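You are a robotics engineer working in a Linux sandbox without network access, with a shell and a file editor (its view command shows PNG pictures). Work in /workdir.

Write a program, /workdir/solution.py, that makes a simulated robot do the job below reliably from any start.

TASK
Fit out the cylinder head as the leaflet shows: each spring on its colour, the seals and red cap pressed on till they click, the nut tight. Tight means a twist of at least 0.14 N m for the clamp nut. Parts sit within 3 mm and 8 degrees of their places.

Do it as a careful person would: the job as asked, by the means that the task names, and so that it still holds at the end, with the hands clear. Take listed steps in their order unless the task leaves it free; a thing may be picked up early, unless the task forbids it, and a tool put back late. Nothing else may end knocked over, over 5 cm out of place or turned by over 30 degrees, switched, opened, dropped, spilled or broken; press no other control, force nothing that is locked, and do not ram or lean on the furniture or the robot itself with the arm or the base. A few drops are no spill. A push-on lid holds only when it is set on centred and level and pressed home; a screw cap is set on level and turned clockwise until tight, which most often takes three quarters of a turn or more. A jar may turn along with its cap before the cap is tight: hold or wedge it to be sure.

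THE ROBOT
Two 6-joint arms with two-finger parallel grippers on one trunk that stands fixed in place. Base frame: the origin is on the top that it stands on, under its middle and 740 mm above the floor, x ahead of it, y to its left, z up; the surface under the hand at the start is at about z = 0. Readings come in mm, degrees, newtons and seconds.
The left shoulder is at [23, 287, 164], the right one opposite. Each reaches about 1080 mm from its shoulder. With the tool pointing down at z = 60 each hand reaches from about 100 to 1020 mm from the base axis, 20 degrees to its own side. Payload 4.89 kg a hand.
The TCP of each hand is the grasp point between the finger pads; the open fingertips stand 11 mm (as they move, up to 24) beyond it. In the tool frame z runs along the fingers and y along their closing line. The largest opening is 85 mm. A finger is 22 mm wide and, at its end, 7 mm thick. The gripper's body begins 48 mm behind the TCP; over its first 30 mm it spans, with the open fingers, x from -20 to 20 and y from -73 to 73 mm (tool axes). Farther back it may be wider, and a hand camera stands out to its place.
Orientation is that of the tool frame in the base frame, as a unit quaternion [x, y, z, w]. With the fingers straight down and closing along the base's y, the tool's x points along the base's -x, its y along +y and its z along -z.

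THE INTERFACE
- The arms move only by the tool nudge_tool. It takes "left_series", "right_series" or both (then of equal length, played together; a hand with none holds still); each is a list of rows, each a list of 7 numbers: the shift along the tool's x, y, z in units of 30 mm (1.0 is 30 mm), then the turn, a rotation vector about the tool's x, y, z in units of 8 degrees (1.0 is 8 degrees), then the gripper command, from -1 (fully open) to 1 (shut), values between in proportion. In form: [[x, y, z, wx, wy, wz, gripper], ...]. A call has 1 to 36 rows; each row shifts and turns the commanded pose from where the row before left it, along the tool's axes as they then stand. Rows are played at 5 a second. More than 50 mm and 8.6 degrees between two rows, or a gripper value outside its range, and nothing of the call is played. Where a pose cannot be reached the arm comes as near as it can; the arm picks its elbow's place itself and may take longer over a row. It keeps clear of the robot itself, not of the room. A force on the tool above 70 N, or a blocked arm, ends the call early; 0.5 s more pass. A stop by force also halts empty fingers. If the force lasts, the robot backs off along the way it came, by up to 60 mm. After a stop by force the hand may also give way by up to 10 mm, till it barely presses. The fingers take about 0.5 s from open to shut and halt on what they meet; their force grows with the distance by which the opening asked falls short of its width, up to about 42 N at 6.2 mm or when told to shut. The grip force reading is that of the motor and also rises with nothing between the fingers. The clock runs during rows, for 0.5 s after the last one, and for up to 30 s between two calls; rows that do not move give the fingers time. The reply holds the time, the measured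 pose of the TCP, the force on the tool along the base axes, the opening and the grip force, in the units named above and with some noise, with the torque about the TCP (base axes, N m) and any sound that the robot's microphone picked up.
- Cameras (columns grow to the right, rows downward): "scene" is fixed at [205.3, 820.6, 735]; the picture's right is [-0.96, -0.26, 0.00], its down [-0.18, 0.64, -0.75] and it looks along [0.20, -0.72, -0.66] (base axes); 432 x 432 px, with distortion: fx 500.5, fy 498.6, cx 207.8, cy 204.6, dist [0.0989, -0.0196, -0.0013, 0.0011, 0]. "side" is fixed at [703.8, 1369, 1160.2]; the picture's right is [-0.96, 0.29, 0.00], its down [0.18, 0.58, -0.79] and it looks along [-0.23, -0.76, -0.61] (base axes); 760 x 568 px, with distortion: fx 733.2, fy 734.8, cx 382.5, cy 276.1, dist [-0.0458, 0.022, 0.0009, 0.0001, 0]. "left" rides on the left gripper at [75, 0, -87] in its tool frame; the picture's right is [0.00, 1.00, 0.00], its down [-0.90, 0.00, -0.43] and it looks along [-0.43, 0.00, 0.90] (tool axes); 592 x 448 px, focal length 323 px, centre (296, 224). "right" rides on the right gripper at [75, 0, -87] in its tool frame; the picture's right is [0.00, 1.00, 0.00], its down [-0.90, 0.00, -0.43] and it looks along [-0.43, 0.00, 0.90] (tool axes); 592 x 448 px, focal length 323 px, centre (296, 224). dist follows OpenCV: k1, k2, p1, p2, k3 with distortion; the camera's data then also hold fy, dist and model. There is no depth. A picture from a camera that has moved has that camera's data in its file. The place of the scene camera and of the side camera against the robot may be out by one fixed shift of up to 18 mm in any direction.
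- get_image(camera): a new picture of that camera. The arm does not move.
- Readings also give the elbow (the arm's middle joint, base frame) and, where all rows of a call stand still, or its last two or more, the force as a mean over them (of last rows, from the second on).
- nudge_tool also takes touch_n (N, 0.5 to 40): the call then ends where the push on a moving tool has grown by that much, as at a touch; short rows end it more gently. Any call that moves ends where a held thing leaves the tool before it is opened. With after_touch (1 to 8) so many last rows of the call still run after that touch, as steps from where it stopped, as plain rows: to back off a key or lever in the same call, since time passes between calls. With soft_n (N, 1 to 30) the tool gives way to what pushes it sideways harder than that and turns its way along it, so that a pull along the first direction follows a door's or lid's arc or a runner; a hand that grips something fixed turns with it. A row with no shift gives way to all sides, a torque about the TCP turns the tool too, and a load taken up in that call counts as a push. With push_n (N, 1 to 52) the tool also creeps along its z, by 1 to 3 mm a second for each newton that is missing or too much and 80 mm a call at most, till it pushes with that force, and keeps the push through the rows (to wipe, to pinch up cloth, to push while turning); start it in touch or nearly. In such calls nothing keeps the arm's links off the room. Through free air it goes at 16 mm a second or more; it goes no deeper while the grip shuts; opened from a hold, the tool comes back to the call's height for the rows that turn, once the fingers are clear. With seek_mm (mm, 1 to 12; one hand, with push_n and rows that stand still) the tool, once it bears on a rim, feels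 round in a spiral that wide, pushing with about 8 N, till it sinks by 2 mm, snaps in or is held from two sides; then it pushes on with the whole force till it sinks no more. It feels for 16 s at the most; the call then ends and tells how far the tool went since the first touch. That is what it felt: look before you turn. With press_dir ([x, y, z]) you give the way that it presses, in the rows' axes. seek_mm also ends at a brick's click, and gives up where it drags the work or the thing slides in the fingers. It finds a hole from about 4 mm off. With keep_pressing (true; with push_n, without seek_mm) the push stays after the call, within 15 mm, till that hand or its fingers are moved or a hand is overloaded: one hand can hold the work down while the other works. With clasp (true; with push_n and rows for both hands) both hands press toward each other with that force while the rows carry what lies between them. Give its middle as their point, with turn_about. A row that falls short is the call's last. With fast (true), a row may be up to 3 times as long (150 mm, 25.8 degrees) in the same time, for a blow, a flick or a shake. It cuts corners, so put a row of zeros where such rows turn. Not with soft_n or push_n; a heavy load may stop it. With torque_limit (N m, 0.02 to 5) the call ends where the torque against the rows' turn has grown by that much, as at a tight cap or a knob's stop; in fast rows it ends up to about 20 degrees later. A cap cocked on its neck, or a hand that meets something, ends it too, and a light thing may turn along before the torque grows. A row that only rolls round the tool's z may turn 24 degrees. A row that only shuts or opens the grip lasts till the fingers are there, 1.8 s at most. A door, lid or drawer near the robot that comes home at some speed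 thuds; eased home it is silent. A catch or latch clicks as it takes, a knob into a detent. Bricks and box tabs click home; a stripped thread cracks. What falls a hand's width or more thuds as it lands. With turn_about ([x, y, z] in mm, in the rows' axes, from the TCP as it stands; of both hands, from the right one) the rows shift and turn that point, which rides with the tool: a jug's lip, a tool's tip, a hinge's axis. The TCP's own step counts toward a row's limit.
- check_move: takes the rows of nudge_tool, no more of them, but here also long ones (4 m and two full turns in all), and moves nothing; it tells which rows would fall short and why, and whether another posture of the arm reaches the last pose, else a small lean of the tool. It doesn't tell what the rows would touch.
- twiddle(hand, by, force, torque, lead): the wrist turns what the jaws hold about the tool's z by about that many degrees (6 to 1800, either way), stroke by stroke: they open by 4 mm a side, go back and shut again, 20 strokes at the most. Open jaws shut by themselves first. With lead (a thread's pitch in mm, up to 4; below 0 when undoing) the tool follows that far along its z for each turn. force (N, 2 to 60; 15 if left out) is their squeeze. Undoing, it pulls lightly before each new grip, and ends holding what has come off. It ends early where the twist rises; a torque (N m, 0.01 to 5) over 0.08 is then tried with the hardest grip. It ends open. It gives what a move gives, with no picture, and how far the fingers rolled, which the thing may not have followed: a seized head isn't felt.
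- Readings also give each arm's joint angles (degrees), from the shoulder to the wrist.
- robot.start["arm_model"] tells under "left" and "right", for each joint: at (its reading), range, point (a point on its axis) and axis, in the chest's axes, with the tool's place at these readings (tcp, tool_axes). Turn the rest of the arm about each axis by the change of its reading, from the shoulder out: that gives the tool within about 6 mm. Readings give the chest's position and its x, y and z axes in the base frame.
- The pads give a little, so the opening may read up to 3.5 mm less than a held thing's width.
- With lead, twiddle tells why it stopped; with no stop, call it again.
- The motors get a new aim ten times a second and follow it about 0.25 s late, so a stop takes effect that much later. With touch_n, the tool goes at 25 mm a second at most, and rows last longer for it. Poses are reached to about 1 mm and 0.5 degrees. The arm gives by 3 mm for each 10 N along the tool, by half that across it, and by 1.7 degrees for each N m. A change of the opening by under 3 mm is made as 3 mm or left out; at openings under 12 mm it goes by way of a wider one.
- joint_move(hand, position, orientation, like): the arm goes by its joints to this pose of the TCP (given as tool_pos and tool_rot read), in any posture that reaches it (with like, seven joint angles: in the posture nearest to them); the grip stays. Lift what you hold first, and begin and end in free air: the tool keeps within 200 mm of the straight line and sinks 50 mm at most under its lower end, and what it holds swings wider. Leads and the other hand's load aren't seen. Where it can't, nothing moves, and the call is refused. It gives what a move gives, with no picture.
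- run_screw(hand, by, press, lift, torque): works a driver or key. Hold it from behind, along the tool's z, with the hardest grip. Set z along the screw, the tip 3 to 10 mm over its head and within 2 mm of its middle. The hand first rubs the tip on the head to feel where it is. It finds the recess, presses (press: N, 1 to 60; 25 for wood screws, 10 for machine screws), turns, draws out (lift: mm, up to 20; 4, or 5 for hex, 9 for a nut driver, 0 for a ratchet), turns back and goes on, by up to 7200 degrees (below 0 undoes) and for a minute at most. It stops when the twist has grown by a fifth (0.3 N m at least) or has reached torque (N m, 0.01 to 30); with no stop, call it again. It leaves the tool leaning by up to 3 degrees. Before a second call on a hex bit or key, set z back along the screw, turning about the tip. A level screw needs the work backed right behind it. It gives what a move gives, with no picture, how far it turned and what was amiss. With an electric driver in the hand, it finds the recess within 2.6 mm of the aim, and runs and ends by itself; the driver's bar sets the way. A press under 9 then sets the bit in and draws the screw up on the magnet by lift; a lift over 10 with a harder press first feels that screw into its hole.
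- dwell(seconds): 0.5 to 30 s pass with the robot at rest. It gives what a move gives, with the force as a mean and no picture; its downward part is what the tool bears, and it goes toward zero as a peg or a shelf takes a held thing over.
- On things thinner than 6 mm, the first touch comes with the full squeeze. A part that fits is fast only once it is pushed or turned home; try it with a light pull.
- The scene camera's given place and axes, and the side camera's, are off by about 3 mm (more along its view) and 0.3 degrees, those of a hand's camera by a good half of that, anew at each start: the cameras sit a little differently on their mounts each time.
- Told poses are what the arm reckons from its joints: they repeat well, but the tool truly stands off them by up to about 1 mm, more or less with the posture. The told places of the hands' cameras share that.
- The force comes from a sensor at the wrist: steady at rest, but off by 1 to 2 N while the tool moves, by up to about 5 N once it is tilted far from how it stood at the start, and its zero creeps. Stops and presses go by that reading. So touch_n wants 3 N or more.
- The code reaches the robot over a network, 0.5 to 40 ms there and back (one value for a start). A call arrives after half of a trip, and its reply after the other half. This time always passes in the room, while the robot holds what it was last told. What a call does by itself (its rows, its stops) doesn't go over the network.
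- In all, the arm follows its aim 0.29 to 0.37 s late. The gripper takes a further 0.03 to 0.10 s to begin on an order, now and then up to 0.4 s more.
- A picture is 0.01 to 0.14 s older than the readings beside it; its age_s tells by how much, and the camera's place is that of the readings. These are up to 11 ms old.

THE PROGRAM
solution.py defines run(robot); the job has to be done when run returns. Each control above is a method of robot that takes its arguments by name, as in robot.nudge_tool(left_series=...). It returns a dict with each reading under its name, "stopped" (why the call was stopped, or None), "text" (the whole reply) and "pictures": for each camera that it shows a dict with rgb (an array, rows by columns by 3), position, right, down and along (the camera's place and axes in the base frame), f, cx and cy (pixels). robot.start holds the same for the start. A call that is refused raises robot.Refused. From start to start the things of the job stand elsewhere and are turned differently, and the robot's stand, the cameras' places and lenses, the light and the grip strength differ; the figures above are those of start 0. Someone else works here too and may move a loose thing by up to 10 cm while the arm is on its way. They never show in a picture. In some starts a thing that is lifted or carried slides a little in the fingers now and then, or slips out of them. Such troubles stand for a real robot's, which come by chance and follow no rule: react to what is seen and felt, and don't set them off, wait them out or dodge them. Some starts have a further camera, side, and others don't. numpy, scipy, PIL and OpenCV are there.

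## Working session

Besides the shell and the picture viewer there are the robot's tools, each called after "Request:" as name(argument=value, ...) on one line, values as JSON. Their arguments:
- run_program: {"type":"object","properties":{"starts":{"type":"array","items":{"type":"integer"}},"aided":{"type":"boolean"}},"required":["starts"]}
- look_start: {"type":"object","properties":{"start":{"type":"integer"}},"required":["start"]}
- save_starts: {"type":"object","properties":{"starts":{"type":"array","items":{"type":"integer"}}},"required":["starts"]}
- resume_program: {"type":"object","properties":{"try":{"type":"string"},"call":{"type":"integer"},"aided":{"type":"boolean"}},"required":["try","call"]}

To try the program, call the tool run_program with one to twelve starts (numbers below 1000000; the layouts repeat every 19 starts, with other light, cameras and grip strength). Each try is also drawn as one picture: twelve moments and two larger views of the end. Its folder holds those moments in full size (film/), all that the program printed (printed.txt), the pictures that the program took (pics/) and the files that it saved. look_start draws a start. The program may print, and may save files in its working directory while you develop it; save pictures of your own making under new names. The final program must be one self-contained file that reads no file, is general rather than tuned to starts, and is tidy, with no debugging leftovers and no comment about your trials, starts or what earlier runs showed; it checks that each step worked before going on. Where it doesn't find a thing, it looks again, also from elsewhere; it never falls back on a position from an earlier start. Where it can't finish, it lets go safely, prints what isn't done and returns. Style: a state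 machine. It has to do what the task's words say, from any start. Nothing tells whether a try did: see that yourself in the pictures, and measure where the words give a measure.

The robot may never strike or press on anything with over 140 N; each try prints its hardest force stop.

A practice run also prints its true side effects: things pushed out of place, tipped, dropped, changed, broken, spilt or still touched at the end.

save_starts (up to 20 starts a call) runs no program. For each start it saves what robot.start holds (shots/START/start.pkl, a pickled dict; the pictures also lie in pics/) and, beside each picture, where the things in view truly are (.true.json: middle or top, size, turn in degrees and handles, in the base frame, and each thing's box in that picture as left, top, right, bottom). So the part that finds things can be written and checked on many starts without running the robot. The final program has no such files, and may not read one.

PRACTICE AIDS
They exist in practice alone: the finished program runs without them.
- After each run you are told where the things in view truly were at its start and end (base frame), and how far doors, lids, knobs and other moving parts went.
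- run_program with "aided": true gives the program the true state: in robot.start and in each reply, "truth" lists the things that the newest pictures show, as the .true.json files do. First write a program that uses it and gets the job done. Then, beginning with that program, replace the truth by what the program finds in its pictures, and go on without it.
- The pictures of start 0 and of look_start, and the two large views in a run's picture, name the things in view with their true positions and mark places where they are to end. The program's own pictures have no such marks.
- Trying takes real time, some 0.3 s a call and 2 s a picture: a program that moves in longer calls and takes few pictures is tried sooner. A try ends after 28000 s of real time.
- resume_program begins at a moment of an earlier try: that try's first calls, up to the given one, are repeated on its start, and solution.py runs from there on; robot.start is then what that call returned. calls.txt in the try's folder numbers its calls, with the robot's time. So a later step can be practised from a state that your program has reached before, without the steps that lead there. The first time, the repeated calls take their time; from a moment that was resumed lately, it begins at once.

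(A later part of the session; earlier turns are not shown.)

View /workdir/dev/scenes.png

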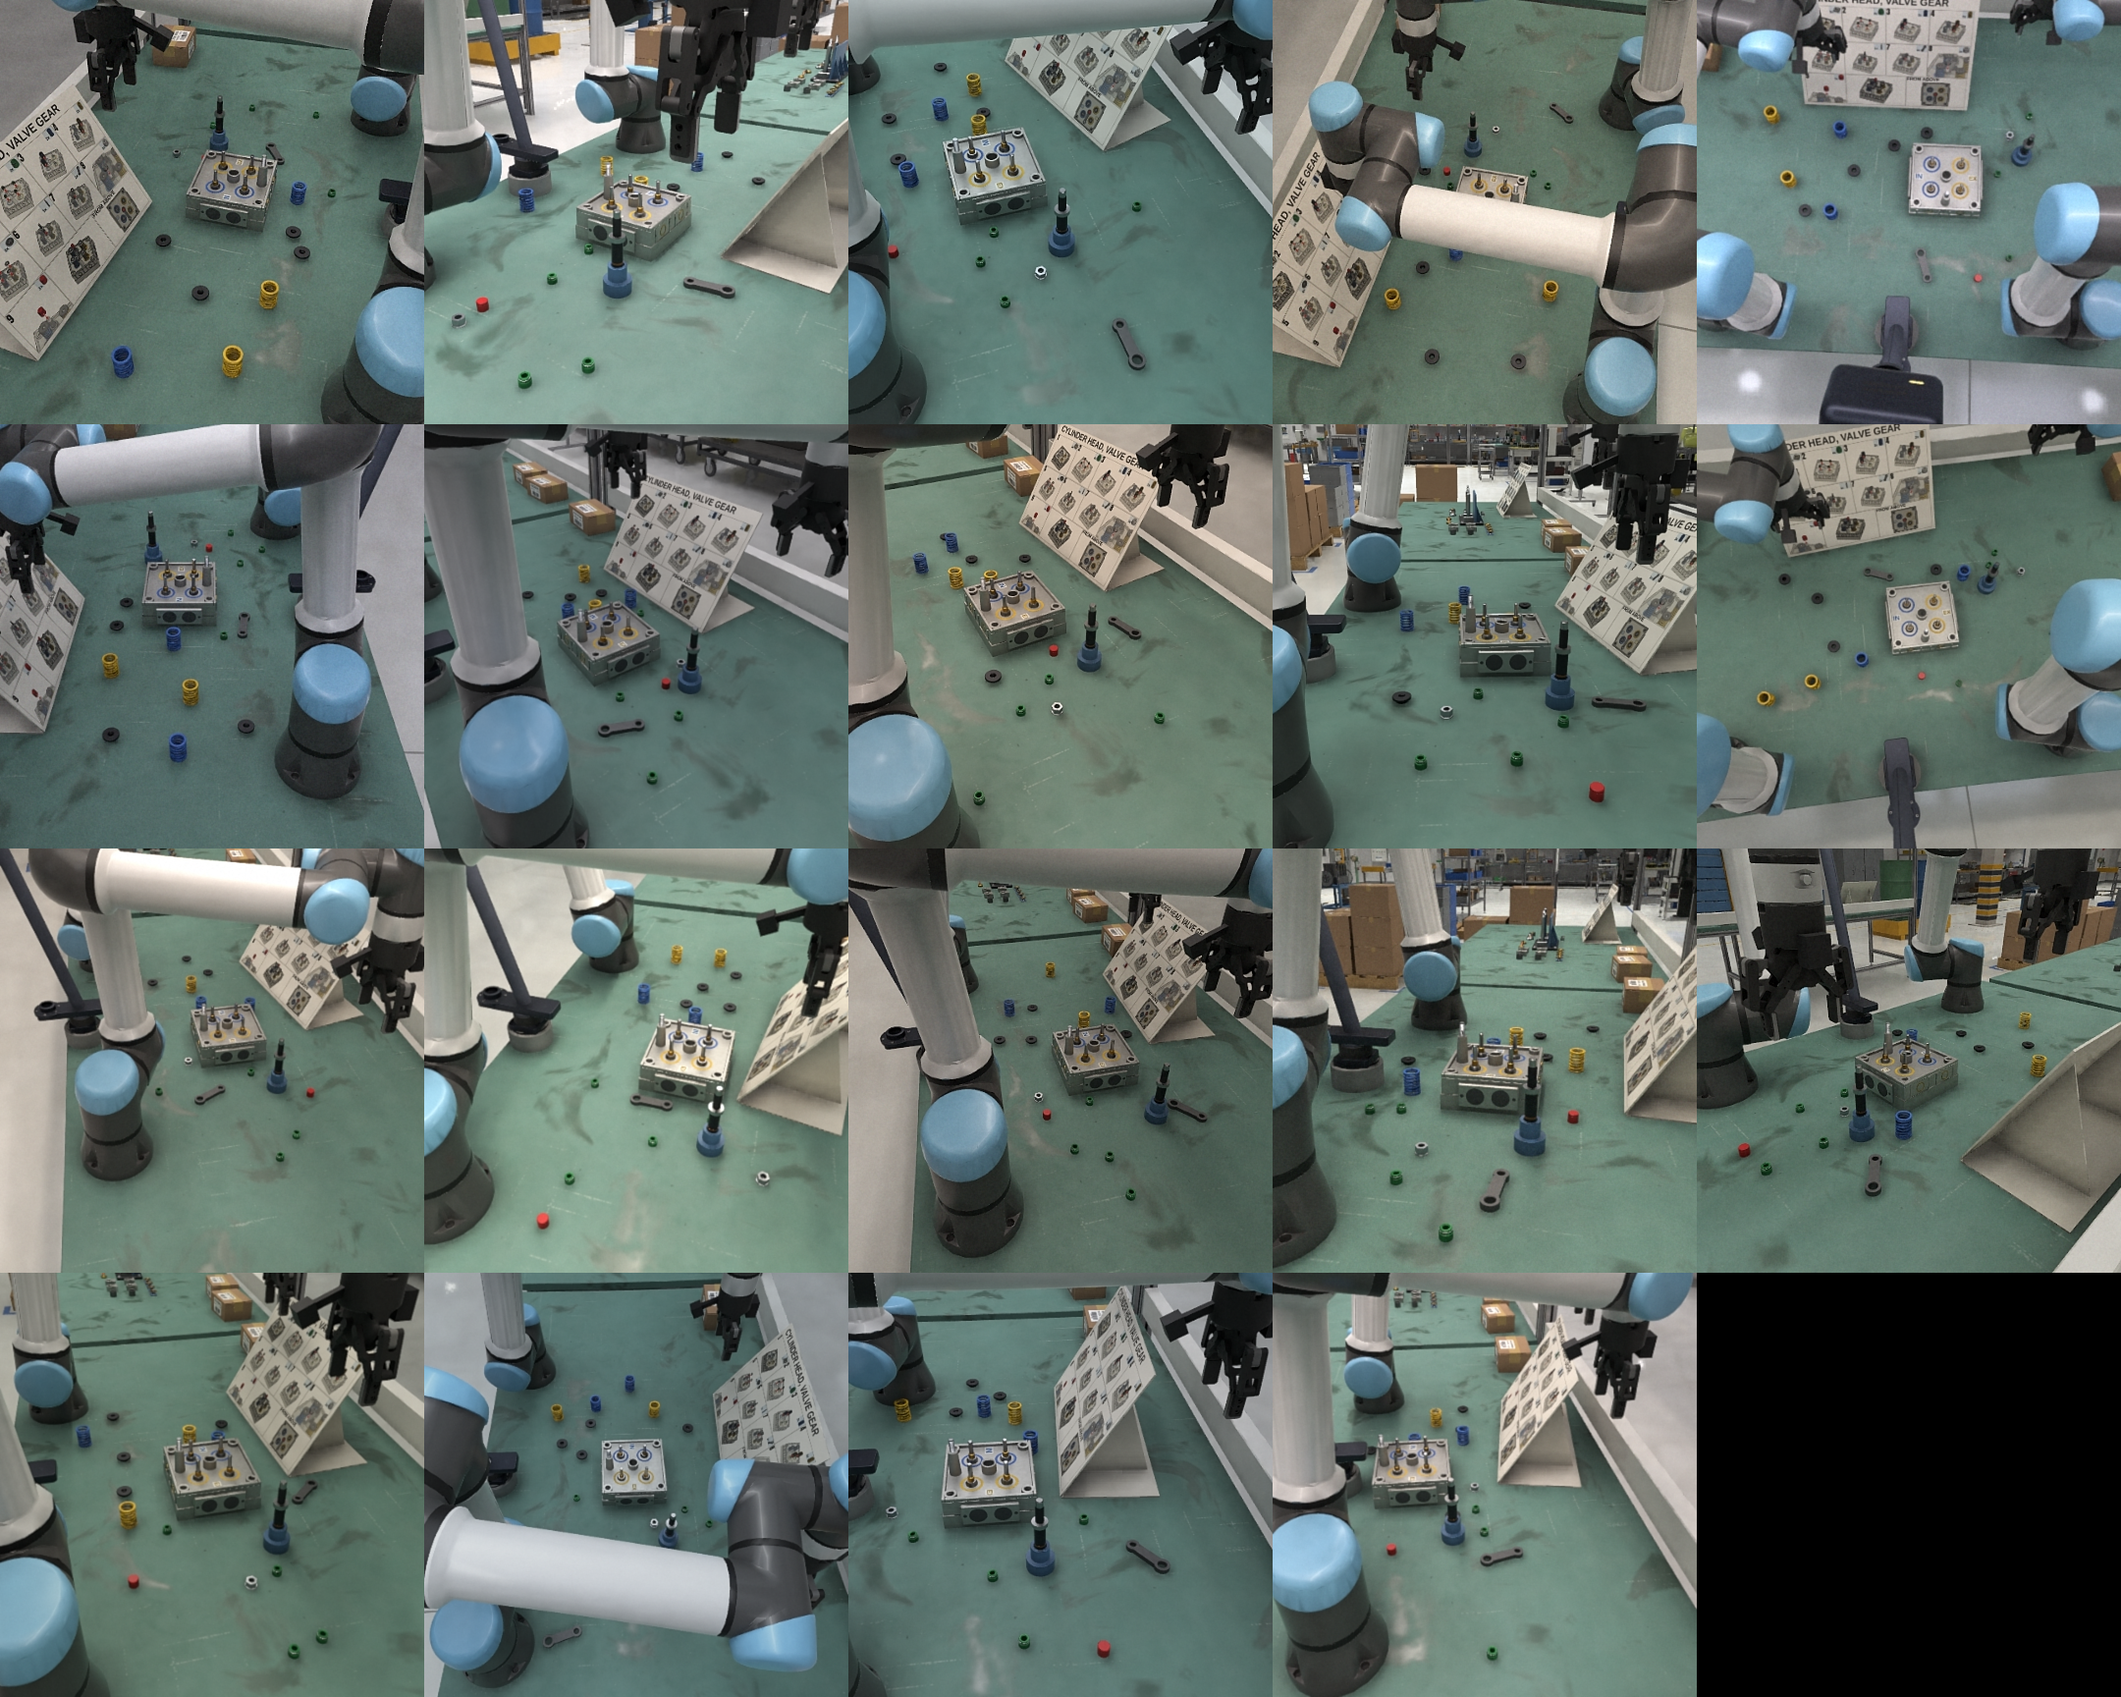

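```bash
cd /workdir; python3 - <<'E'
import json,glob
for f in glob.glob('shots/18/pics/*.true.json'):
    for t in json.load(open(f))['things']:
        if t['name']=='leaflet': print(f,t)
import cv2
im=cv2.imread('shots/0/pics/000_left.png'); cv2.imwrite('dev/v.png',cv2.resize(im[::-1,::-1],None,fx=2,fy=2,interpolation=cv2.INTER_CUBIC))
E
cat > dev/base.py <<'E'
import numpy as np, cv2, pickle
from scipy.spatial.transform import Rotation as Rot

DOWN = np.array([[-1., 0, 0], [0, 1, 0], [0, 0, -1]])
def down(yaw=0., pitch=0.):
    return Rot.from_euler('z', yaw, degrees=True).as_matrix() @ Rot.from_euler('y', -pitch, degrees=True).as_matrix() @ DOWN

class Arm:
    def __init__(s, robot, side):
        s.robot, s.side, s.grip = robot, side, -1.0
        s.last = robot.start
    @property
    def p(s): return np.array(s.last[s.side + '_tool_pos'], float)
    @property
    def R(s): return Rot.from_quat(s.last[s.side + '_tool_rot']).as_matrix()
    def rows(s, p, R, step=45., turn=8., p0=None, R0=None):
        p0 = s.p if p0 is None else p0; R0 = s.R if R0 is None else R0
        rv = Rot.from_matrix(R0.T @ R).as_rotvec()
        n = int(max(1, np.ceil(np.linalg.norm(p - p0) / step), np.ceil(np.degrees(np.linalg.norm(rv)) / turn)))
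        out = []
        for i in range(n):
            Ri = R0 @ Rot.from_rotvec(rv * i / n).as_matrix()
            out.append([*(Ri.T @ (p - p0) / n / 30), *(np.degrees(rv) / n / 8), s.grip])
        return [[float(v) for v in r] for r in out]
    def play(s, rows, **k):
        s.last = s.robot.nudge_tool(**{s.side + '_series': rows}, **k)
        return s.last
    def go(s, p, R=None, step=45., **k):
        R = s.R if R is None else R
        rows = s.rows(np.array(p, float), R, step)
        for i in range(0, len(rows), 36):
            r = s.play(rows[i:i + 36], **k)
        return r
    def pic(s):
        r = s.robot.get_image(camera=s.side)
        return r
E
cat dev/base.py > solution.py; cat >> solution.py <<'E'

def run(robot):
    print([a for a in dir(robot) if not a.startswith('_')])
    print(robot.start.get('truth'))
    L, Rr = Arm(robot, 'left'), Arm(robot, 'right')
    r = L.go([400, 200, 330], down(0))
    print(r['text']); print(r.keys(), r['pictures'].keys())
    r = L.pic(); print(r['text']); print(r.keys(), r['pictures'].keys())
    for y in (320, 220, 120):
        for (x, z) in ((500, 260), (450, 170)):
            r = L.go([x, y, z], down(-10, 20))
            print(L.p, r['stopped'])
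            L.pic()
    L.go([400, 200, 330], down(0))
    for x, y, z in ((330, -20, 300), (330, -20, 200), (370, -20, 170)):
        r = L.go([x, y, z], down(0))
        print(L.p, r['stopped'])
        L.pic()
E
```

```text
shots/18/pics/000_side.true.json {'name': 'leaflet', 'centre': [492.0, 168.0, 133.0], 'size': [420.0, 193.0, 265.0], 'yaw': -99.0, 'tilt': 0, 'foot_top_z': [0.0, 265.0], 'box': [99, 176, 362, 466]}
shots/18/pics/000_scene.true.json {'name': 'leaflet', 'centre': [492.0, 168.0, 133.0], 'size': [420.0, 193.0, 265.0], 'yaw': -99.0, 'tilt': 0, 'foot_top_z': [0.0, 265.0], 'box': [229, 42, 316, 219]}
shots/18/pics/000_right.true.json {'name': 'leaflet', 'centre': [492.0, 168.0, 133.0], 'size': [420.0, 193.0, 265.0], 'yaw': -99.0, 'tilt': 0, 'foot_top_z': [0.0, 265.0], 'box': [368, 0, 592, 229]}
shots/18/pics/000_left.true.json {'name': 'leaflet', 'centre': [492.0, 168.0, 133.0], 'size': [420.0, 193.0, 265.0], 'yaw': -99.0, 'tilt': 0, 'foot_top_z': [0.0, 265.0], 'box': [0, 0, 493, 186]}
```

Request:
run_program(starts=[0], aided=true)

```text
start 0: the program ran to its end; ended at 16 s after 21 calls; force stops 0; side effects: none; picture: runs/003_start0/film.png
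truly, at the start (base frame, mm): inlet spring middle [229.0, -37.0, 22.0], turned -68.0 degrees; valve retainer middle [476.0, 170.0, 6.0], turned -164.0 degrees; inlet spring middle [445.0, 452.0, 22.0], turned -93.0 degrees; valve retainer middle [199.0, 127.0, 6.0], turned 91.0 degrees; exhaust spring middle [244.0, 260.0, 22.0], turned 145.0 degrees; valve retainer middle [223.0, 75.0, 6.0], turned 156.0 degrees; exhaust spring middle [277.0, 405.0, 22.0], turned -110.0 degrees; valve retainer middle [366.0, 279.0, 6.0], turned 25.0 degrees; pencil injector middle [450.0, -190.0, 76.0], turned -90.0 degrees; injector clamp middle [305.0, -195.0, 5.0], turned -149.0 degrees; stem seal middle [488.0, -276.0, 8.0], turned -37.0 degrees; stem seal middle [157.0, -75.0, 8.0], turned 38.0 degrees; stem seal middle [226.0, -400.0, 8.0], turned 121.0 degrees; stem seal middle [404.0, -392.0, 8.0], turned -156.0 degrees; clamp nut middle [543.0, -127.0, 7.0], turned 173.0 degrees; injector cap middle [467.0, -120.0, 9.0], turned 103.0 degrees
truly, at the end (base frame, mm): inlet spring middle [229.0, -37.0, 22.0], turned -68.0 degrees; valve retainer middle [476.0, 170.0, 6.0], turned -164.0 degrees; inlet spring middle [445.0, 452.0, 22.0], turned -93.0 degrees; valve retainer middle [199.0, 127.0, 6.0], turned 91.0 degrees; exhaust spring middle [244.0, 260.0, 22.0], turned 145.0 degrees; valve retainer middle [223.0, 75.0, 6.0], turned 156.0 degrees; exhaust spring middle [277.0, 405.0, 22.0], turned -110.0 degrees; valve retainer middle [366.0, 279.0, 6.0], turned 25.0 degrees; pencil injector middle [450.0, -190.0, 76.0], turned -90.0 degrees; injector clamp middle [305.0, -195.0, 5.0], turned -149.0 degrees; stem seal middle [488.0, -276.0, 8.0], turned -37.0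 degrees; stem seal middle [157.0, -75.0, 8.0], turned 38.0 degrees; stem seal middle [226.0, -400.0, 8.0], turned 121.0 degrees; stem seal middle [404.0, -392.0, 8.0], turned -156.0 degrees; clamp nut middle [543.0, -127.0, 7.0], turned 173.0 degrees; injector cap middle [467.0, -120.0, 9.0], turned 103.0 degrees
lt': 0, 'foot_top_z': [4.0, 148.0]}, {'name': 'injector clamp', 'centre': [305.0, -195.0, 5.0], 'size': [26.0, 86.0, 10.0], 'yaw': -149.0, 'tilt': 0, 'foot_top_z': [0.0, 10.0]}, {'name': 'stem seal', 'centre': [488.0, -276.0, 8.0], 'size': [17.0, 16.0, 15.0], 'yaw': -37.0, 'tilt': 0, 'foot_top_z': [0.0, 15.0]}, {'name': 'stem seal', 'centre': [157.0, -75.0, 8.0], 'size': [17.0, 16.0, 15.0], 'yaw': 38.0, 'tilt': 0, 'foot_top_z': [0.0, 15.0]}, {'name': 'stem seal', 'centre': [226.0, -400.0, 8.0], 'size': [17.0, 16.0, 15.0], 'yaw': 121.0, 'tilt': 0, 'foot_top_z': [0.0, 15.0]}, {'name': 'stem seal', 'centre': [404.0, -392.0, 8.0], 'size': [17.0, 16.0, 15.0], 'yaw': -156.0, 'tilt': 0, 'foot_top_z': [0.0, 15.0]}, {'name': 'clamp nut', 'centre': [543.0, -127.0, 7.0], 'size': [21.0, 21.0, 13.0], 'yaw': 173.0, 'tilt': 0, 'foot_top_z': [0.0, 13.0]}, {'name': 'injector cap', 'centre': [467.0, -120.0, 9.0], 'size': [18.0, 18.0, 17.0], 'yaw': 103.0, 'tilt': 0, 'foot_top_z': [0.0, 17.0]}]
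t: 1.5
left_tool_pos: [399.4, 200.4, 329.5]
left_tool_rot: [0.0, 1.0, -0.001, 0.001]
left_wrist_force: [0.0, -0.2, 0.2]
left_ft_torque: [0.05, 0.01, 0.02]
left_opening: 85.3
left_grip_force: 0.0
left_joint angles: [13.5, -15.2, 0.0, 105.6, 90.6, 89.9, 13.4]
left_elbow: [-50.1, 439.0, 574.0]
right_tool_pos: [568.6, -392.4, 284.3]
right_tool_rot: [0.0, 1.0, -0.001, 0.0]
right_wrist_force: [0.1, 0.3, 0.1]
right_ft_torque: [-0.04, 0.02, 0.0]
right_opening: 85.3
right_grip_force: 0.0
right_joint angles: [-12.1, 0.6, 0.0, 98.6, 99.2, 90.0, -12.1]
right_elbow: [65.9, -413.9, 588.9]
left joints allow a turn about the tool's z of: [180.0, -160.0]
chest position: [-0.0, -0.1, 164.2]
chest axes: [[1.0, 0.0001, 0.0], [-0.0001, 1.0, 0.0], [0.0, 0.0, 1.0]]
dict_keys(['stopped', 'text', 't', 'left_tool_pos', 'left_tool_rot', 'left_wrist_force', 'left_ft_torque', 'left_opening', 'left_grip_force', 'left_joint angles', 'left_elbow', 'right_tool_pos', 'right_tool_rot', 'right_wrist_force', 'right_ft_torque', 'right_opening', 'right_grip_force', 'right_joint angles', 'right_elbow', "left joints allow a turn about the tool's z of", 'chest position', 'chest axes', 'truth', 'pictures']) dict_keys([])
taken
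dict_keys(['stopped', 'text', 'taken', 'truth', 'pictures']) dict_keys(['left'])
[500.3 319.9 260. ] None
[450.  319.6 170.5] None
[499.9 219.8 259.7] None
[450.8 219.9 170.2] None
[499.4 119.9 259.1] None
[450.4 120.3 170.3] None
[330.5 -21.1 299. ] None
[330.5 -20.1 199.5] None
[369.5 -19.8 170.3] None
```

```bash
cd /workdir; ls -R runs/003_start0 | head -70; head -c 600 runs/003_start0/printed.txt; cat runs/003_start0/calls.txt | cut -c1-200
```

```text
runs/003_start0:
calls.txt
film
film.png
pics
printed.txt
solution.py

runs/003_start0/film:
00_0s.png
01_0s.png
02_6s.png
03_6s.png
04_6s.png
05_6s.png
06_12s.png
07_12s.png
08_12s.png
09_12s.png
10_16s.png
11_16s.png

runs/003_start0/pics:
000_left.json
000_left.png
000_right.json
000_right.png
000_scene.json
000_scene.png
000_side.json
000_side.png
002_left.json
002_left.png
004_left.json
004_left.png
006_left.json
006_left.png
009_left.json
009_left.png
011_left.json
011_left.png
013_left.json
013_left.png
015_left.json
015_left.png
019_left.json
019_left.png
021_left.json
021_left.png
023_left.json
023_left.png
['Refused', 'start']
[{'name': 'inlet spring', 'centre': [229.0, -37.0, 22.0], 'size': [31.0, 31.0, 44.0], 'yaw': -68.0, 'tilt': 0, 'foot_top_z': [0.0, 44.0]}, {'name': 'valve retainer', 'centre': [476.0, 170.0, 6.0], 'size': [32.0, 32.0, 11.0], 'yaw': -164.0, 'tilt': 0, 'foot_top_z': [0.0, 11.0]}, {'name': 'inlet spring', 'centre': [445.0, 452.0, 22.0], 'size': [31.0, 31.0, 44.0], 'yaw': -93.0, 'tilt': 0, 'foot_top_z': [0.0, 44.0]}, {'name': 'valve retainer', 'centre': [199.0, 127.0, 6.0], 'size': [32.0, 32.0, 11.0], 'yaw': 91.0, 'tilt': 0, 'foot_top_z': [0.0, 11.0]}, {'name': 'exhaust spring1 1.5 s nudge_tool
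2 1.5 s get_image
3 3.0 s nudge_tool
4 3.0 s get_image
5 4.3 s nudge_tool
6 4.3 s get_image
7 5.8 s nudge_tool
8 5.8 s get_image
9 7.1 s nudge_tool
10 7.1 s get_image
11 8.6 s nudge_tool
12 8.6 s get_image
13 9.9 s nudge_tool
14 9.9 s get_image
15 11.6 s nudge_tool
16 13.5 s nudge_tool
17 13.5 s get_image
18 14.8 s nudge_tool
19 14.8 s get_image
20 15.8 s nudge_tool
21 15.9 s get_image
```

```bash
cd /workdir; cat > dev/mont.py <<'E'
import sys,cv2,numpy as np
# usage: mont.py out cols scale rot files...
out,cols,sc,rot=sys.argv[1],int(sys.argv[2]),float(sys.argv[3]),int(sys.argv[4])
ims=[]
for f in sys.argv[5:]:
    im=cv2.imread(f)
    if rot: im=im[::-1,::-1].copy()
    im=cv2.resize(im,None,fx=sc,fy=sc,interpolation=cv2.INTER_CUBIC if sc>1 else cv2.INTER_AREA)
    cv2.putText(im,f.split('/')[-1][:-4],(3,14),0,0.5,(0,255,255),1)
    ims.append(im)
h=max(i.shape[0] for i in ims);w=max(i.shape[1] for i in ims)
ims=[cv2.copyMakeBorder(i,0,h-i.shape[0],0,w-i.shape[1],0) for i in ims]
while len(ims)%cols: ims.append(np.zeros_like(ims[0]))
cv2.imwrite(out,np.vstack([np.hstack(ims[i:i+cols]) for i in range(0,len(ims),cols)]))
E
P=runs/003_start0/pics; python3 dev/mont.py dev/v.png 2 1.7 1 $P/004_left.png $P/009_left.png $P/013_left.png $P/006_left.png $P/011_left.png $P/015_left.png;  python3 dev/mont.py dev/v2.png 2 1.5 1 $P/002_left.png $P/019_left.png $P/021_left.png $P/023_left.png
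```

```text
(no output)
```

View /workdir/dev/v.png

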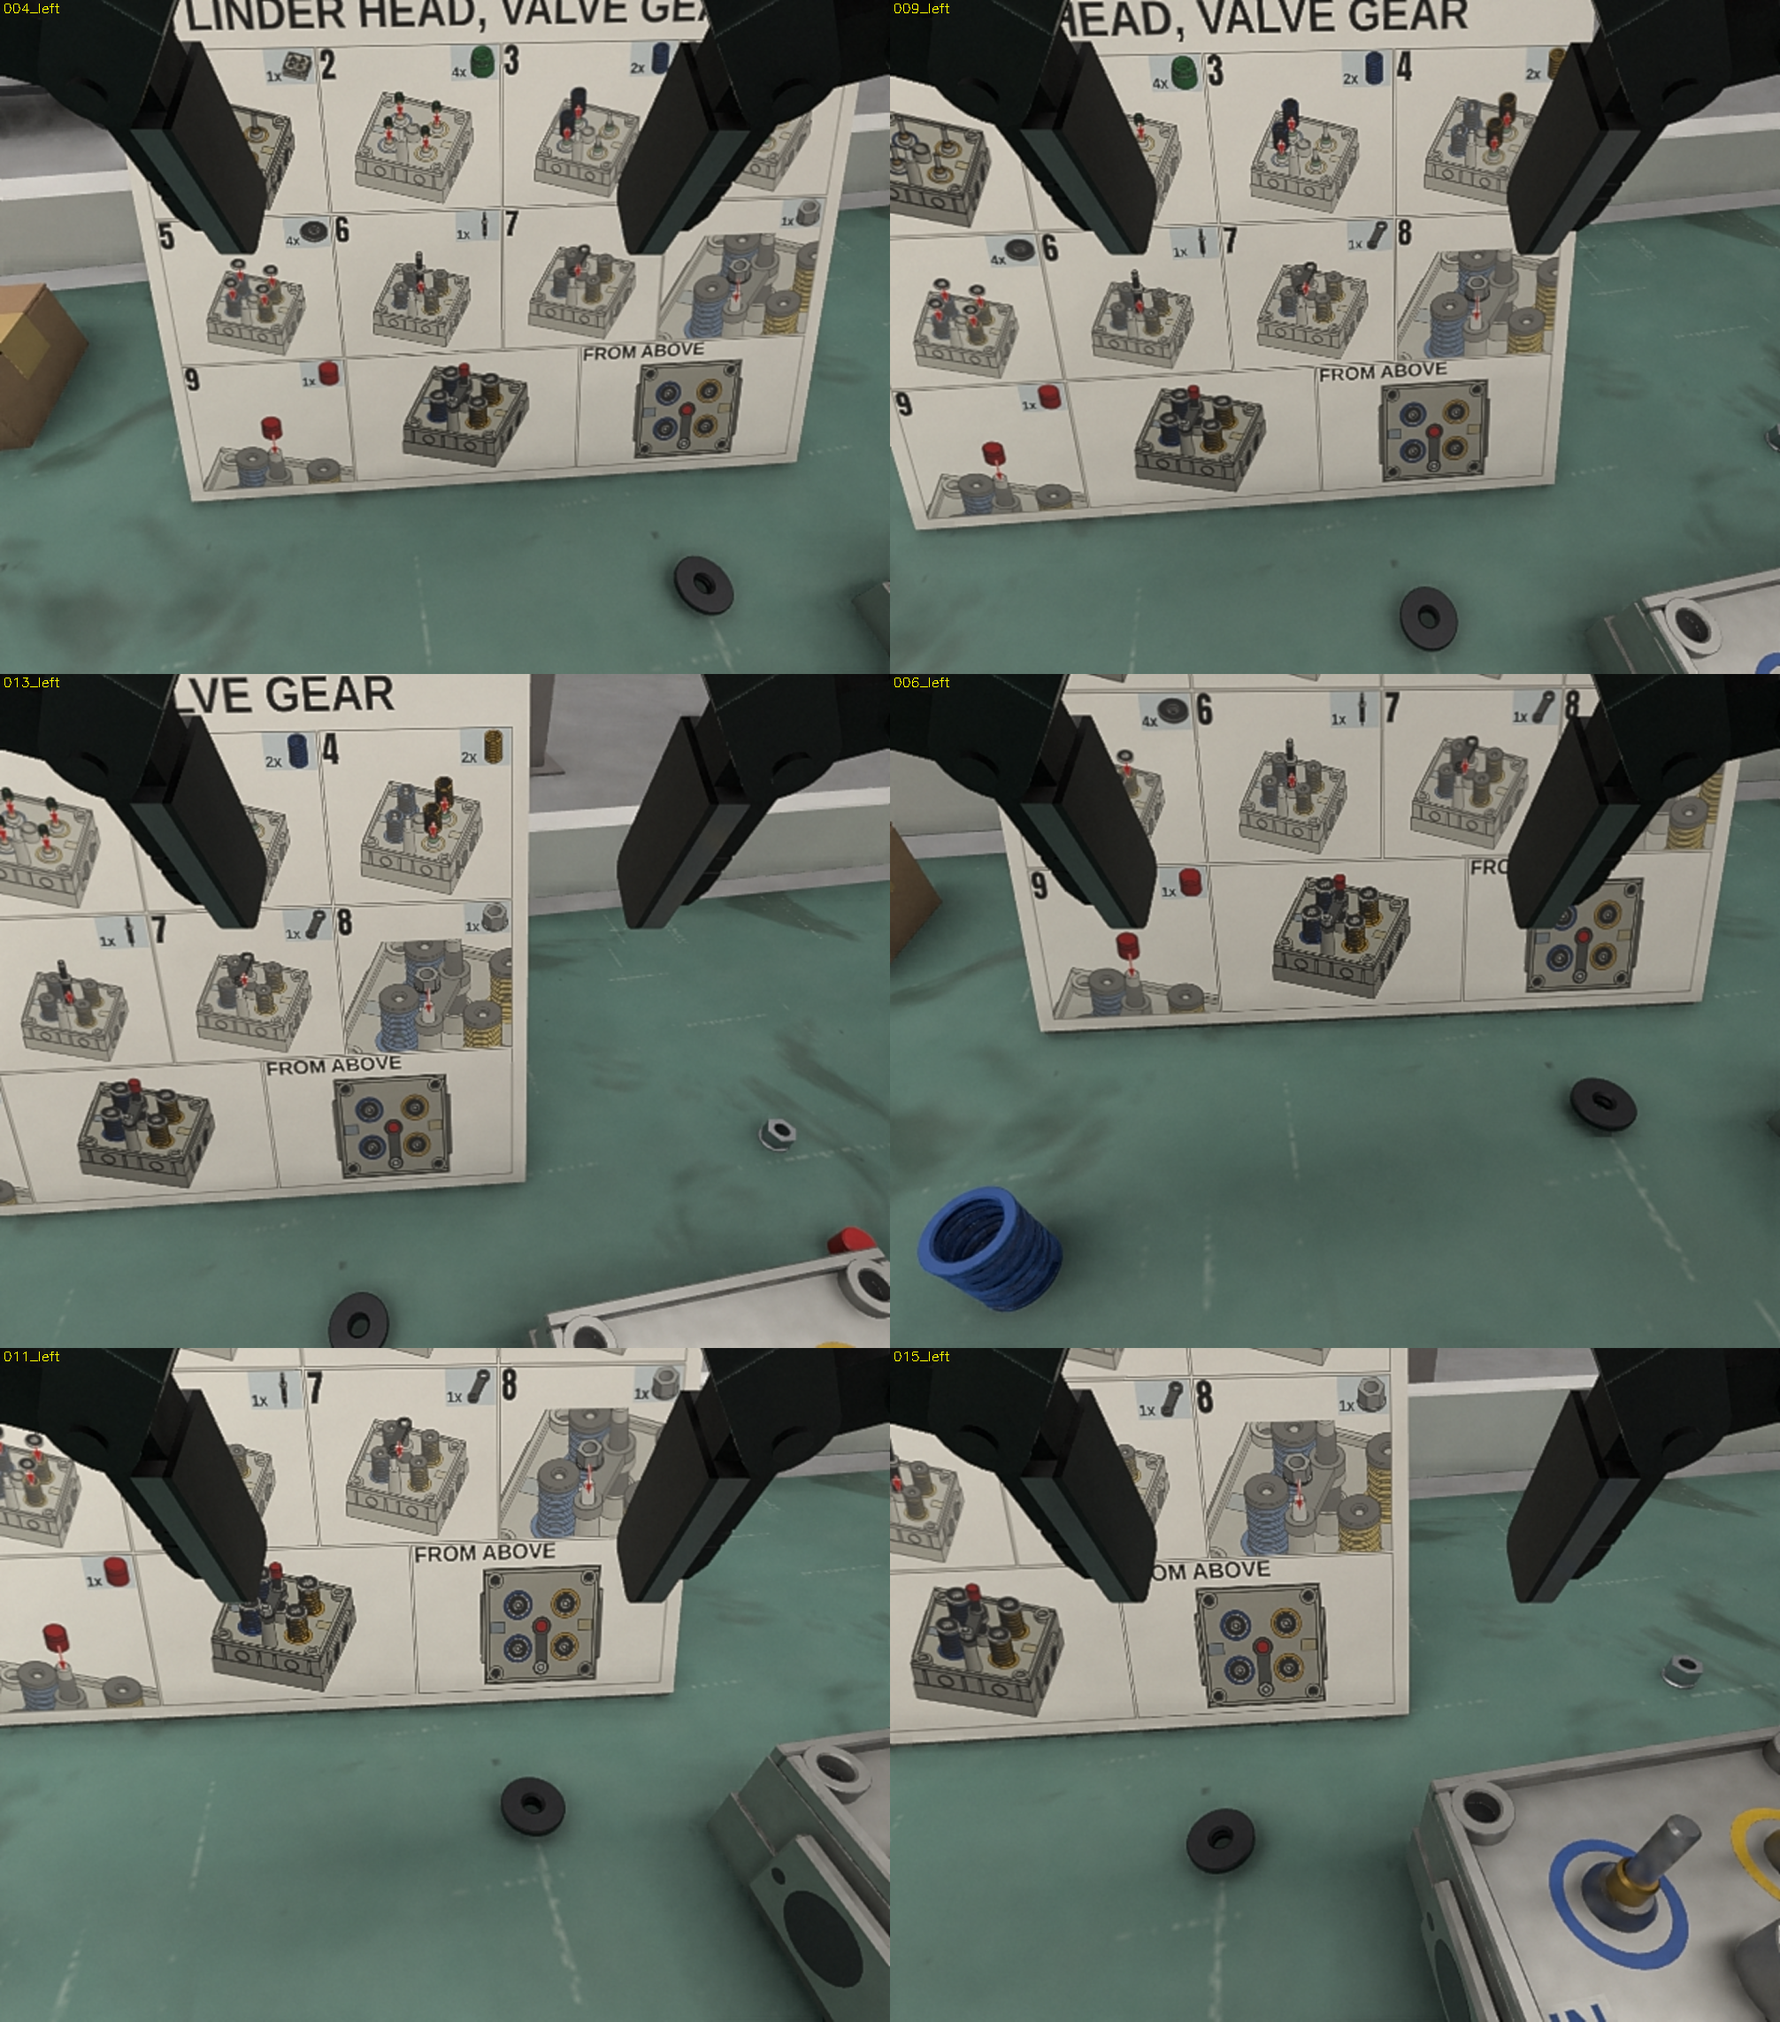

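View /workdir/dev/v2.png

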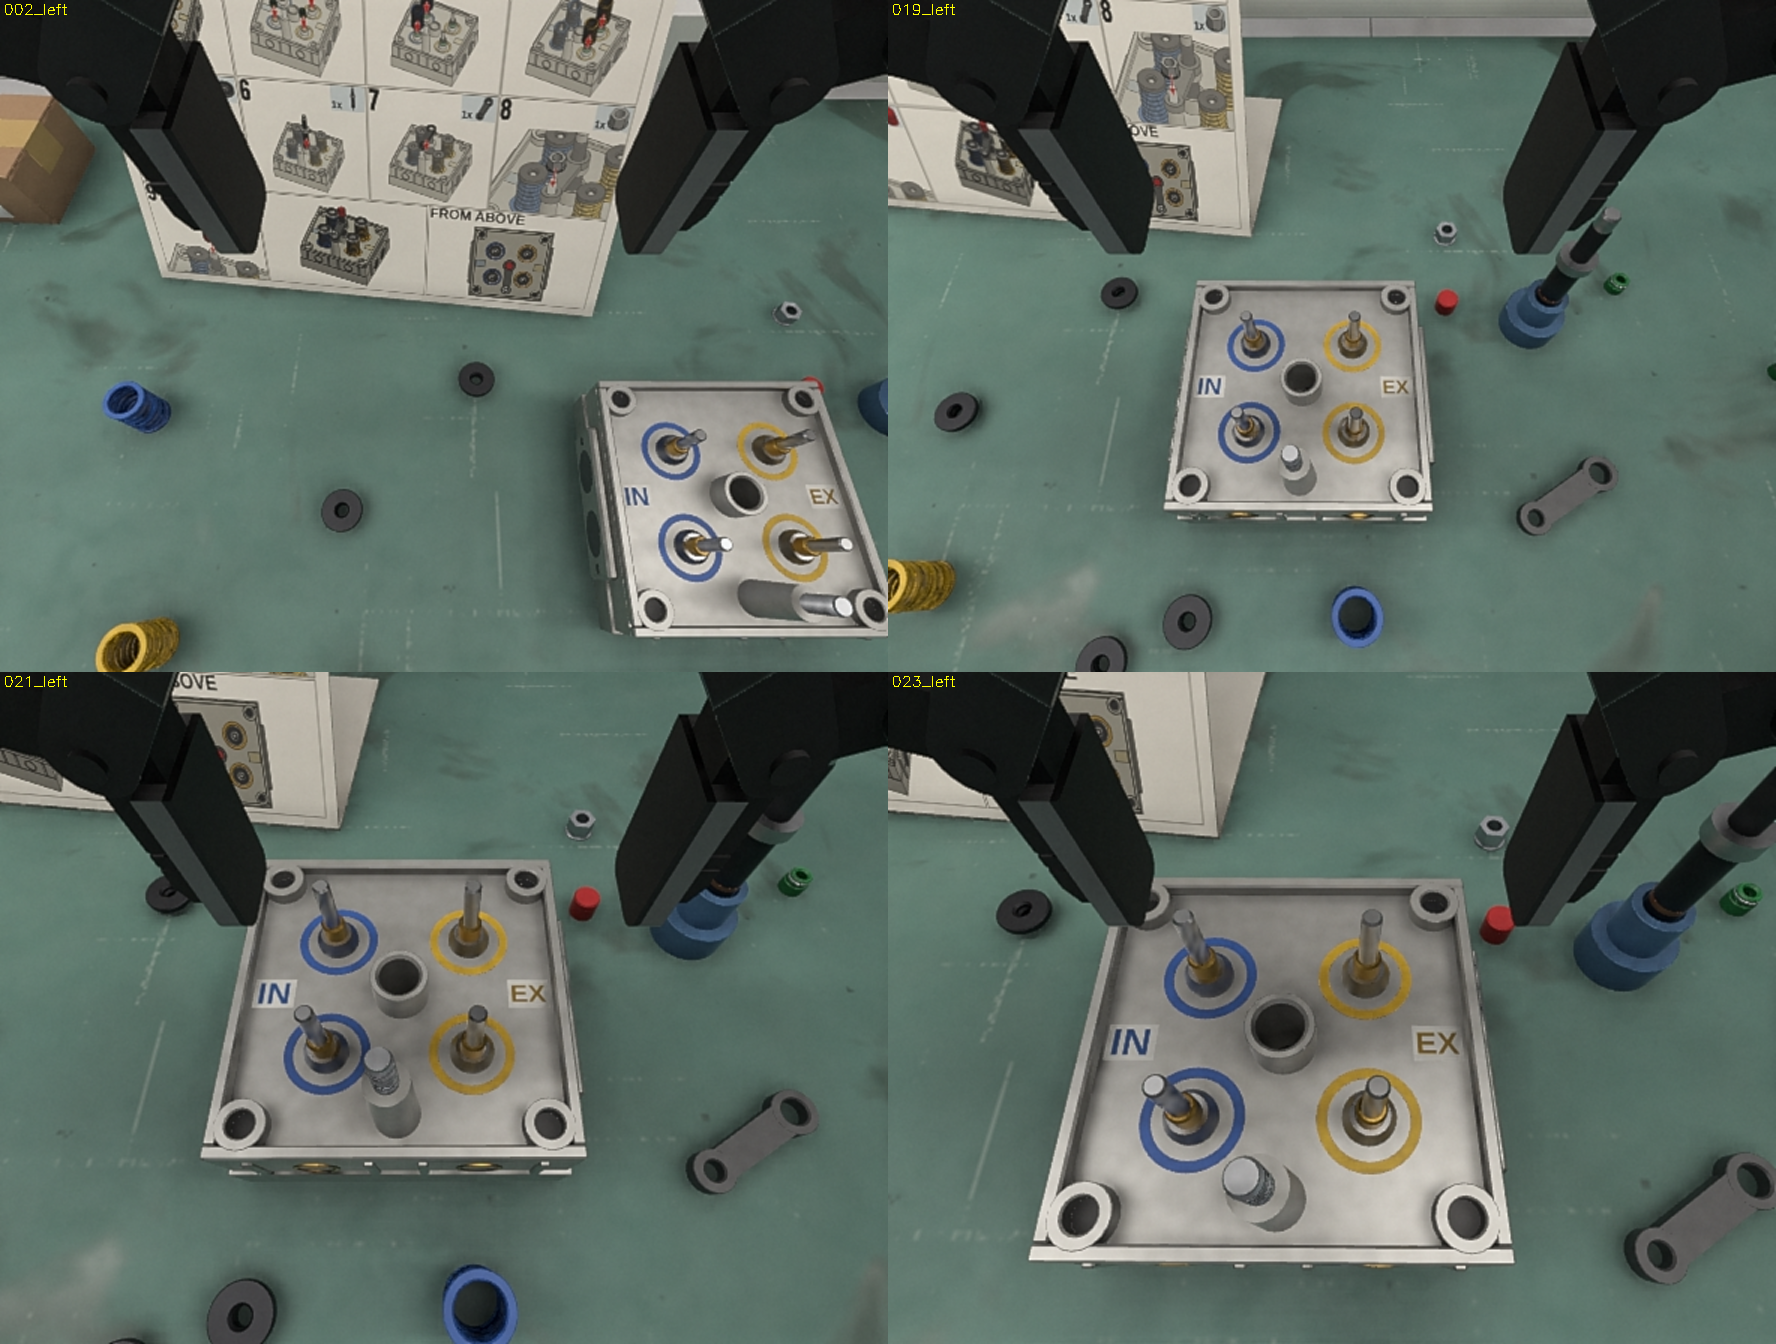

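```bash
cd /workdir; cat dev/base.py > solution.py; cat >> solution.py <<'E'

def cam_pose(target, dist, yaw, pitch):
    R = down(yaw, pitch)
    along = R @ np.array([-0.43, 0, 0.9]); dn = R @ np.array([-0.9, 0, -0.43])
    ray = along - 0.2 * dn
    ray /= np.linalg.norm(ray)
    c = np.array(target, float) - ray * dist
    return c - R @ np.array([75., 0, -87]), R

def run(robot):
    L, Rr = Arm(robot, 'left'), Arm(robot, 'right')
    def look(A, target, dist, yaw, pitch, name):
        p, R = cam_pose(target, dist, yaw, pitch)
        r = A.go(p, R); A.play([[0,0,0,0,0,0,A.grip]])
        print(name, A.p, r['stopped'])
        A.pic()
    # retainer and spring with the left hand
    L.go([366, 279, 250], down(0))
    look(L, [366, 279, 6], 150, 0, 0, 'ret')
    L.go([366, 279, 35], down(0)); L.pic()
    look(L, [366, 279, 6], 160, 0, 35, 'ret')
    L.go([300, 279, 150], down(0))
    look(L, [277, 405, 30], 170, 0, 0, 'spr')
    L.go([277, 405, 70], down(0)); L.pic()
    L.go([277, 405, 200], down(0))
    L.go([370, -20, 220], down(0))
    for yaw, pitch, d in ((0, -15, 200), (-45, 0, 210), (-90, 0, 210), (-90, 25, 210), (-60, 35, 220), (0, 30, 220)):
        look(L, [372, -25, 90], d, yaw, pitch, 'head')
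    L.go([370, 100, 300], down(0))
    L.go([370, 350, 300], down(0))
    Rr.go([404, -392, 200], down(0))
    look(Rr, [404, -392, 8], 140, 0, 0, 'seal')
    Rr.go([404, -392, 35], down(0)); Rr.pic()
    look(Rr, [404, -392, 8], 160, 0, 35, 'seal')
    Rr.go([380, -330, 120], down(0))
    Rr.go([305, -195, 120], down(0))
    look(Rr, [305, -195, 8], 160, 0, -10, 'clamp')
    Rr.go([305, -300, 200], down(0))
    look(Rr, [450, -190, 100], 230, 50, 50, 'inj')
    look(Rr, [450, -190, 60], 230, 50, 35, 'inj')
    Rr.go([350, -300, 250], down(0))
    Rr.go([450, -190, 200], down(0)); Rr.pic()
    Rr.go([543, -127, 200], down(90))
    Rr.go([543, -127, 100], down(90)); Rr.pic()
    Rr.go([543, -127, 35], down(90)); Rr.pic()
    Rr.go([543, -127, 200], down(90))
E
```

```text
(no output)
```

Request:
run_program(starts=[0])

```text
start 0: the program ran to its end; ended at 65 s after 67 calls; force stops 0; side effects: none; picture: runs/004_start0/film.png
truly, at the start (base frame, mm): inlet spring middle [229.0, -37.0, 22.0], turned -68.0 degrees; valve retainer middle [476.0, 170.0, 6.0], turned -164.0 degrees; inlet spring middle [445.0, 452.0, 22.0], turned -93.0 degrees; valve retainer middle [199.0, 127.0, 6.0], turned 91.0 degrees; exhaust spring middle [244.0, 260.0, 22.0], turned 145.0 degrees; valve retainer middle [223.0, 75.0, 6.0], turned 156.0 degrees; exhaust spring middle [277.0, 405.0, 22.0], turned -110.0 degrees; valve retainer middle [366.0, 279.0, 6.0], turned 25.0 degrees; pencil injector middle [450.0, -190.0, 76.0], turned -90.0 degrees; injector clamp middle [305.0, -195.0, 5.0], turned -149.0 degrees; stem seal middle [488.0, -276.0, 8.0], turned -37.0 degrees; stem seal middle [157.0, -75.0, 8.0], turned 38.0 degrees; stem seal middle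 [226.0, -400.0, 8.0], turned 121.0 degrees; stem seal middle [404.0, -392.0, 8.0], turned -156.0 degrees; clamp nut middle [543.0, -127.0, 7.0], turned 173.0 degrees; injector cap middle [467.0, -120.0, 9.0], turned 103.0 degrees
truly, at the end (base frame, mm): inlet spring middle [229.0, -37.0, 22.0], turned -68.0 degrees; valve retainer middle [476.0, 170.0, 6.0], turned -164.0 degrees; inlet spring middle [445.0, 452.0, 22.0], turned -93.0 degrees; valve retainer middle [199.0, 127.0, 6.0], turned 91.0 degrees; exhaust spring middle [244.0, 260.0, 22.0], turned 145.0 degrees; valve retainer middle [223.0, 75.0, 6.0], turned 156.0 degrees; exhaust spring middle [277.0, 405.0, 22.0], turned -110.0 degrees; valve retainer middle [366.0, 279.0, 6.0], turned 25.0 degrees; pencil injector middle [450.0, -190.0, 76.0], turned -90.0 degrees; injector clamp middle [305.0, -195.0, 5.0], turned -149.0 degrees; stem seal middle [488.0, -276.0, 8.0], turned -37.0 degrees; stem seal middle [157.0, -75.0, 8.0], turned 38.0 degrees; stem seal middle [226.0, -400.0, 8.0], turned 121.0 degrees; stem seal middle [404.0, -392.0, 8.0], turned -156.0 degrees; clamp nut middle [543.0, -127.0, 7.0], turned 173.0 degrees; injector cap middle [467.0, -120.0, 9.0], turned 103.0 degrees
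ret [404.  279.8  64.1] None
ret [359.9 279.1  63.9] None
spr [309.8 405.  107.4] None
head [425.3 -24.7 186.4] None
head [388.9 -41.3 206.6] None
head [372.  -48.9 206.5] None
head [371.6   3.4 205.1] None
head [344.7  23.1 206.2] None
head [327.  -25.3 209.6] None
seal [ 443.8 -391.7   57.5] None
seal [ 398.9 -392.5   64.5] None
clamp [ 351.5 -195.1   68.9] None
inj [ 390.8 -260.7  202.1] None
inj [ 409.7 -238.7  182. ] None
```

```bash
cd /workdir; P=runs/004_start0/pics; ls $P/*.png | grep -v 000_ | tr '\n' ' '; python3 dev/mont.py dev/v.png 4 0.85 1 $(ls $P/*.png | grep -v 000_)
```

```text
runs/004_start0/pics/004_left.png runs/004_start0/pics/007_left.png runs/004_start0/pics/010_left.png runs/004_start0/pics/015_left.png runs/004_start0/pics/017_left.png runs/004_start0/pics/023_left.png runs/004_start0/pics/026_left.png runs/004_start0/pics/030_left.png runs/004_start0/pics/033_left.png runs/004_start0/pics/037_left.png runs/004_start0/pics/040_left.png runs/004_start0/pics/047_right.png runs/004_start0/pics/050_right.png runs/004_start0/pics/053_right.png runs/004_start0/pics/059_right.png runs/004_start0/pics/064_right.png runs/004_start0/pics/067_right.png runs/004_start0/pics/071_right.png runs/004_start0/pics/075_right.png runs/004_start0/pics/077_right.png 
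```

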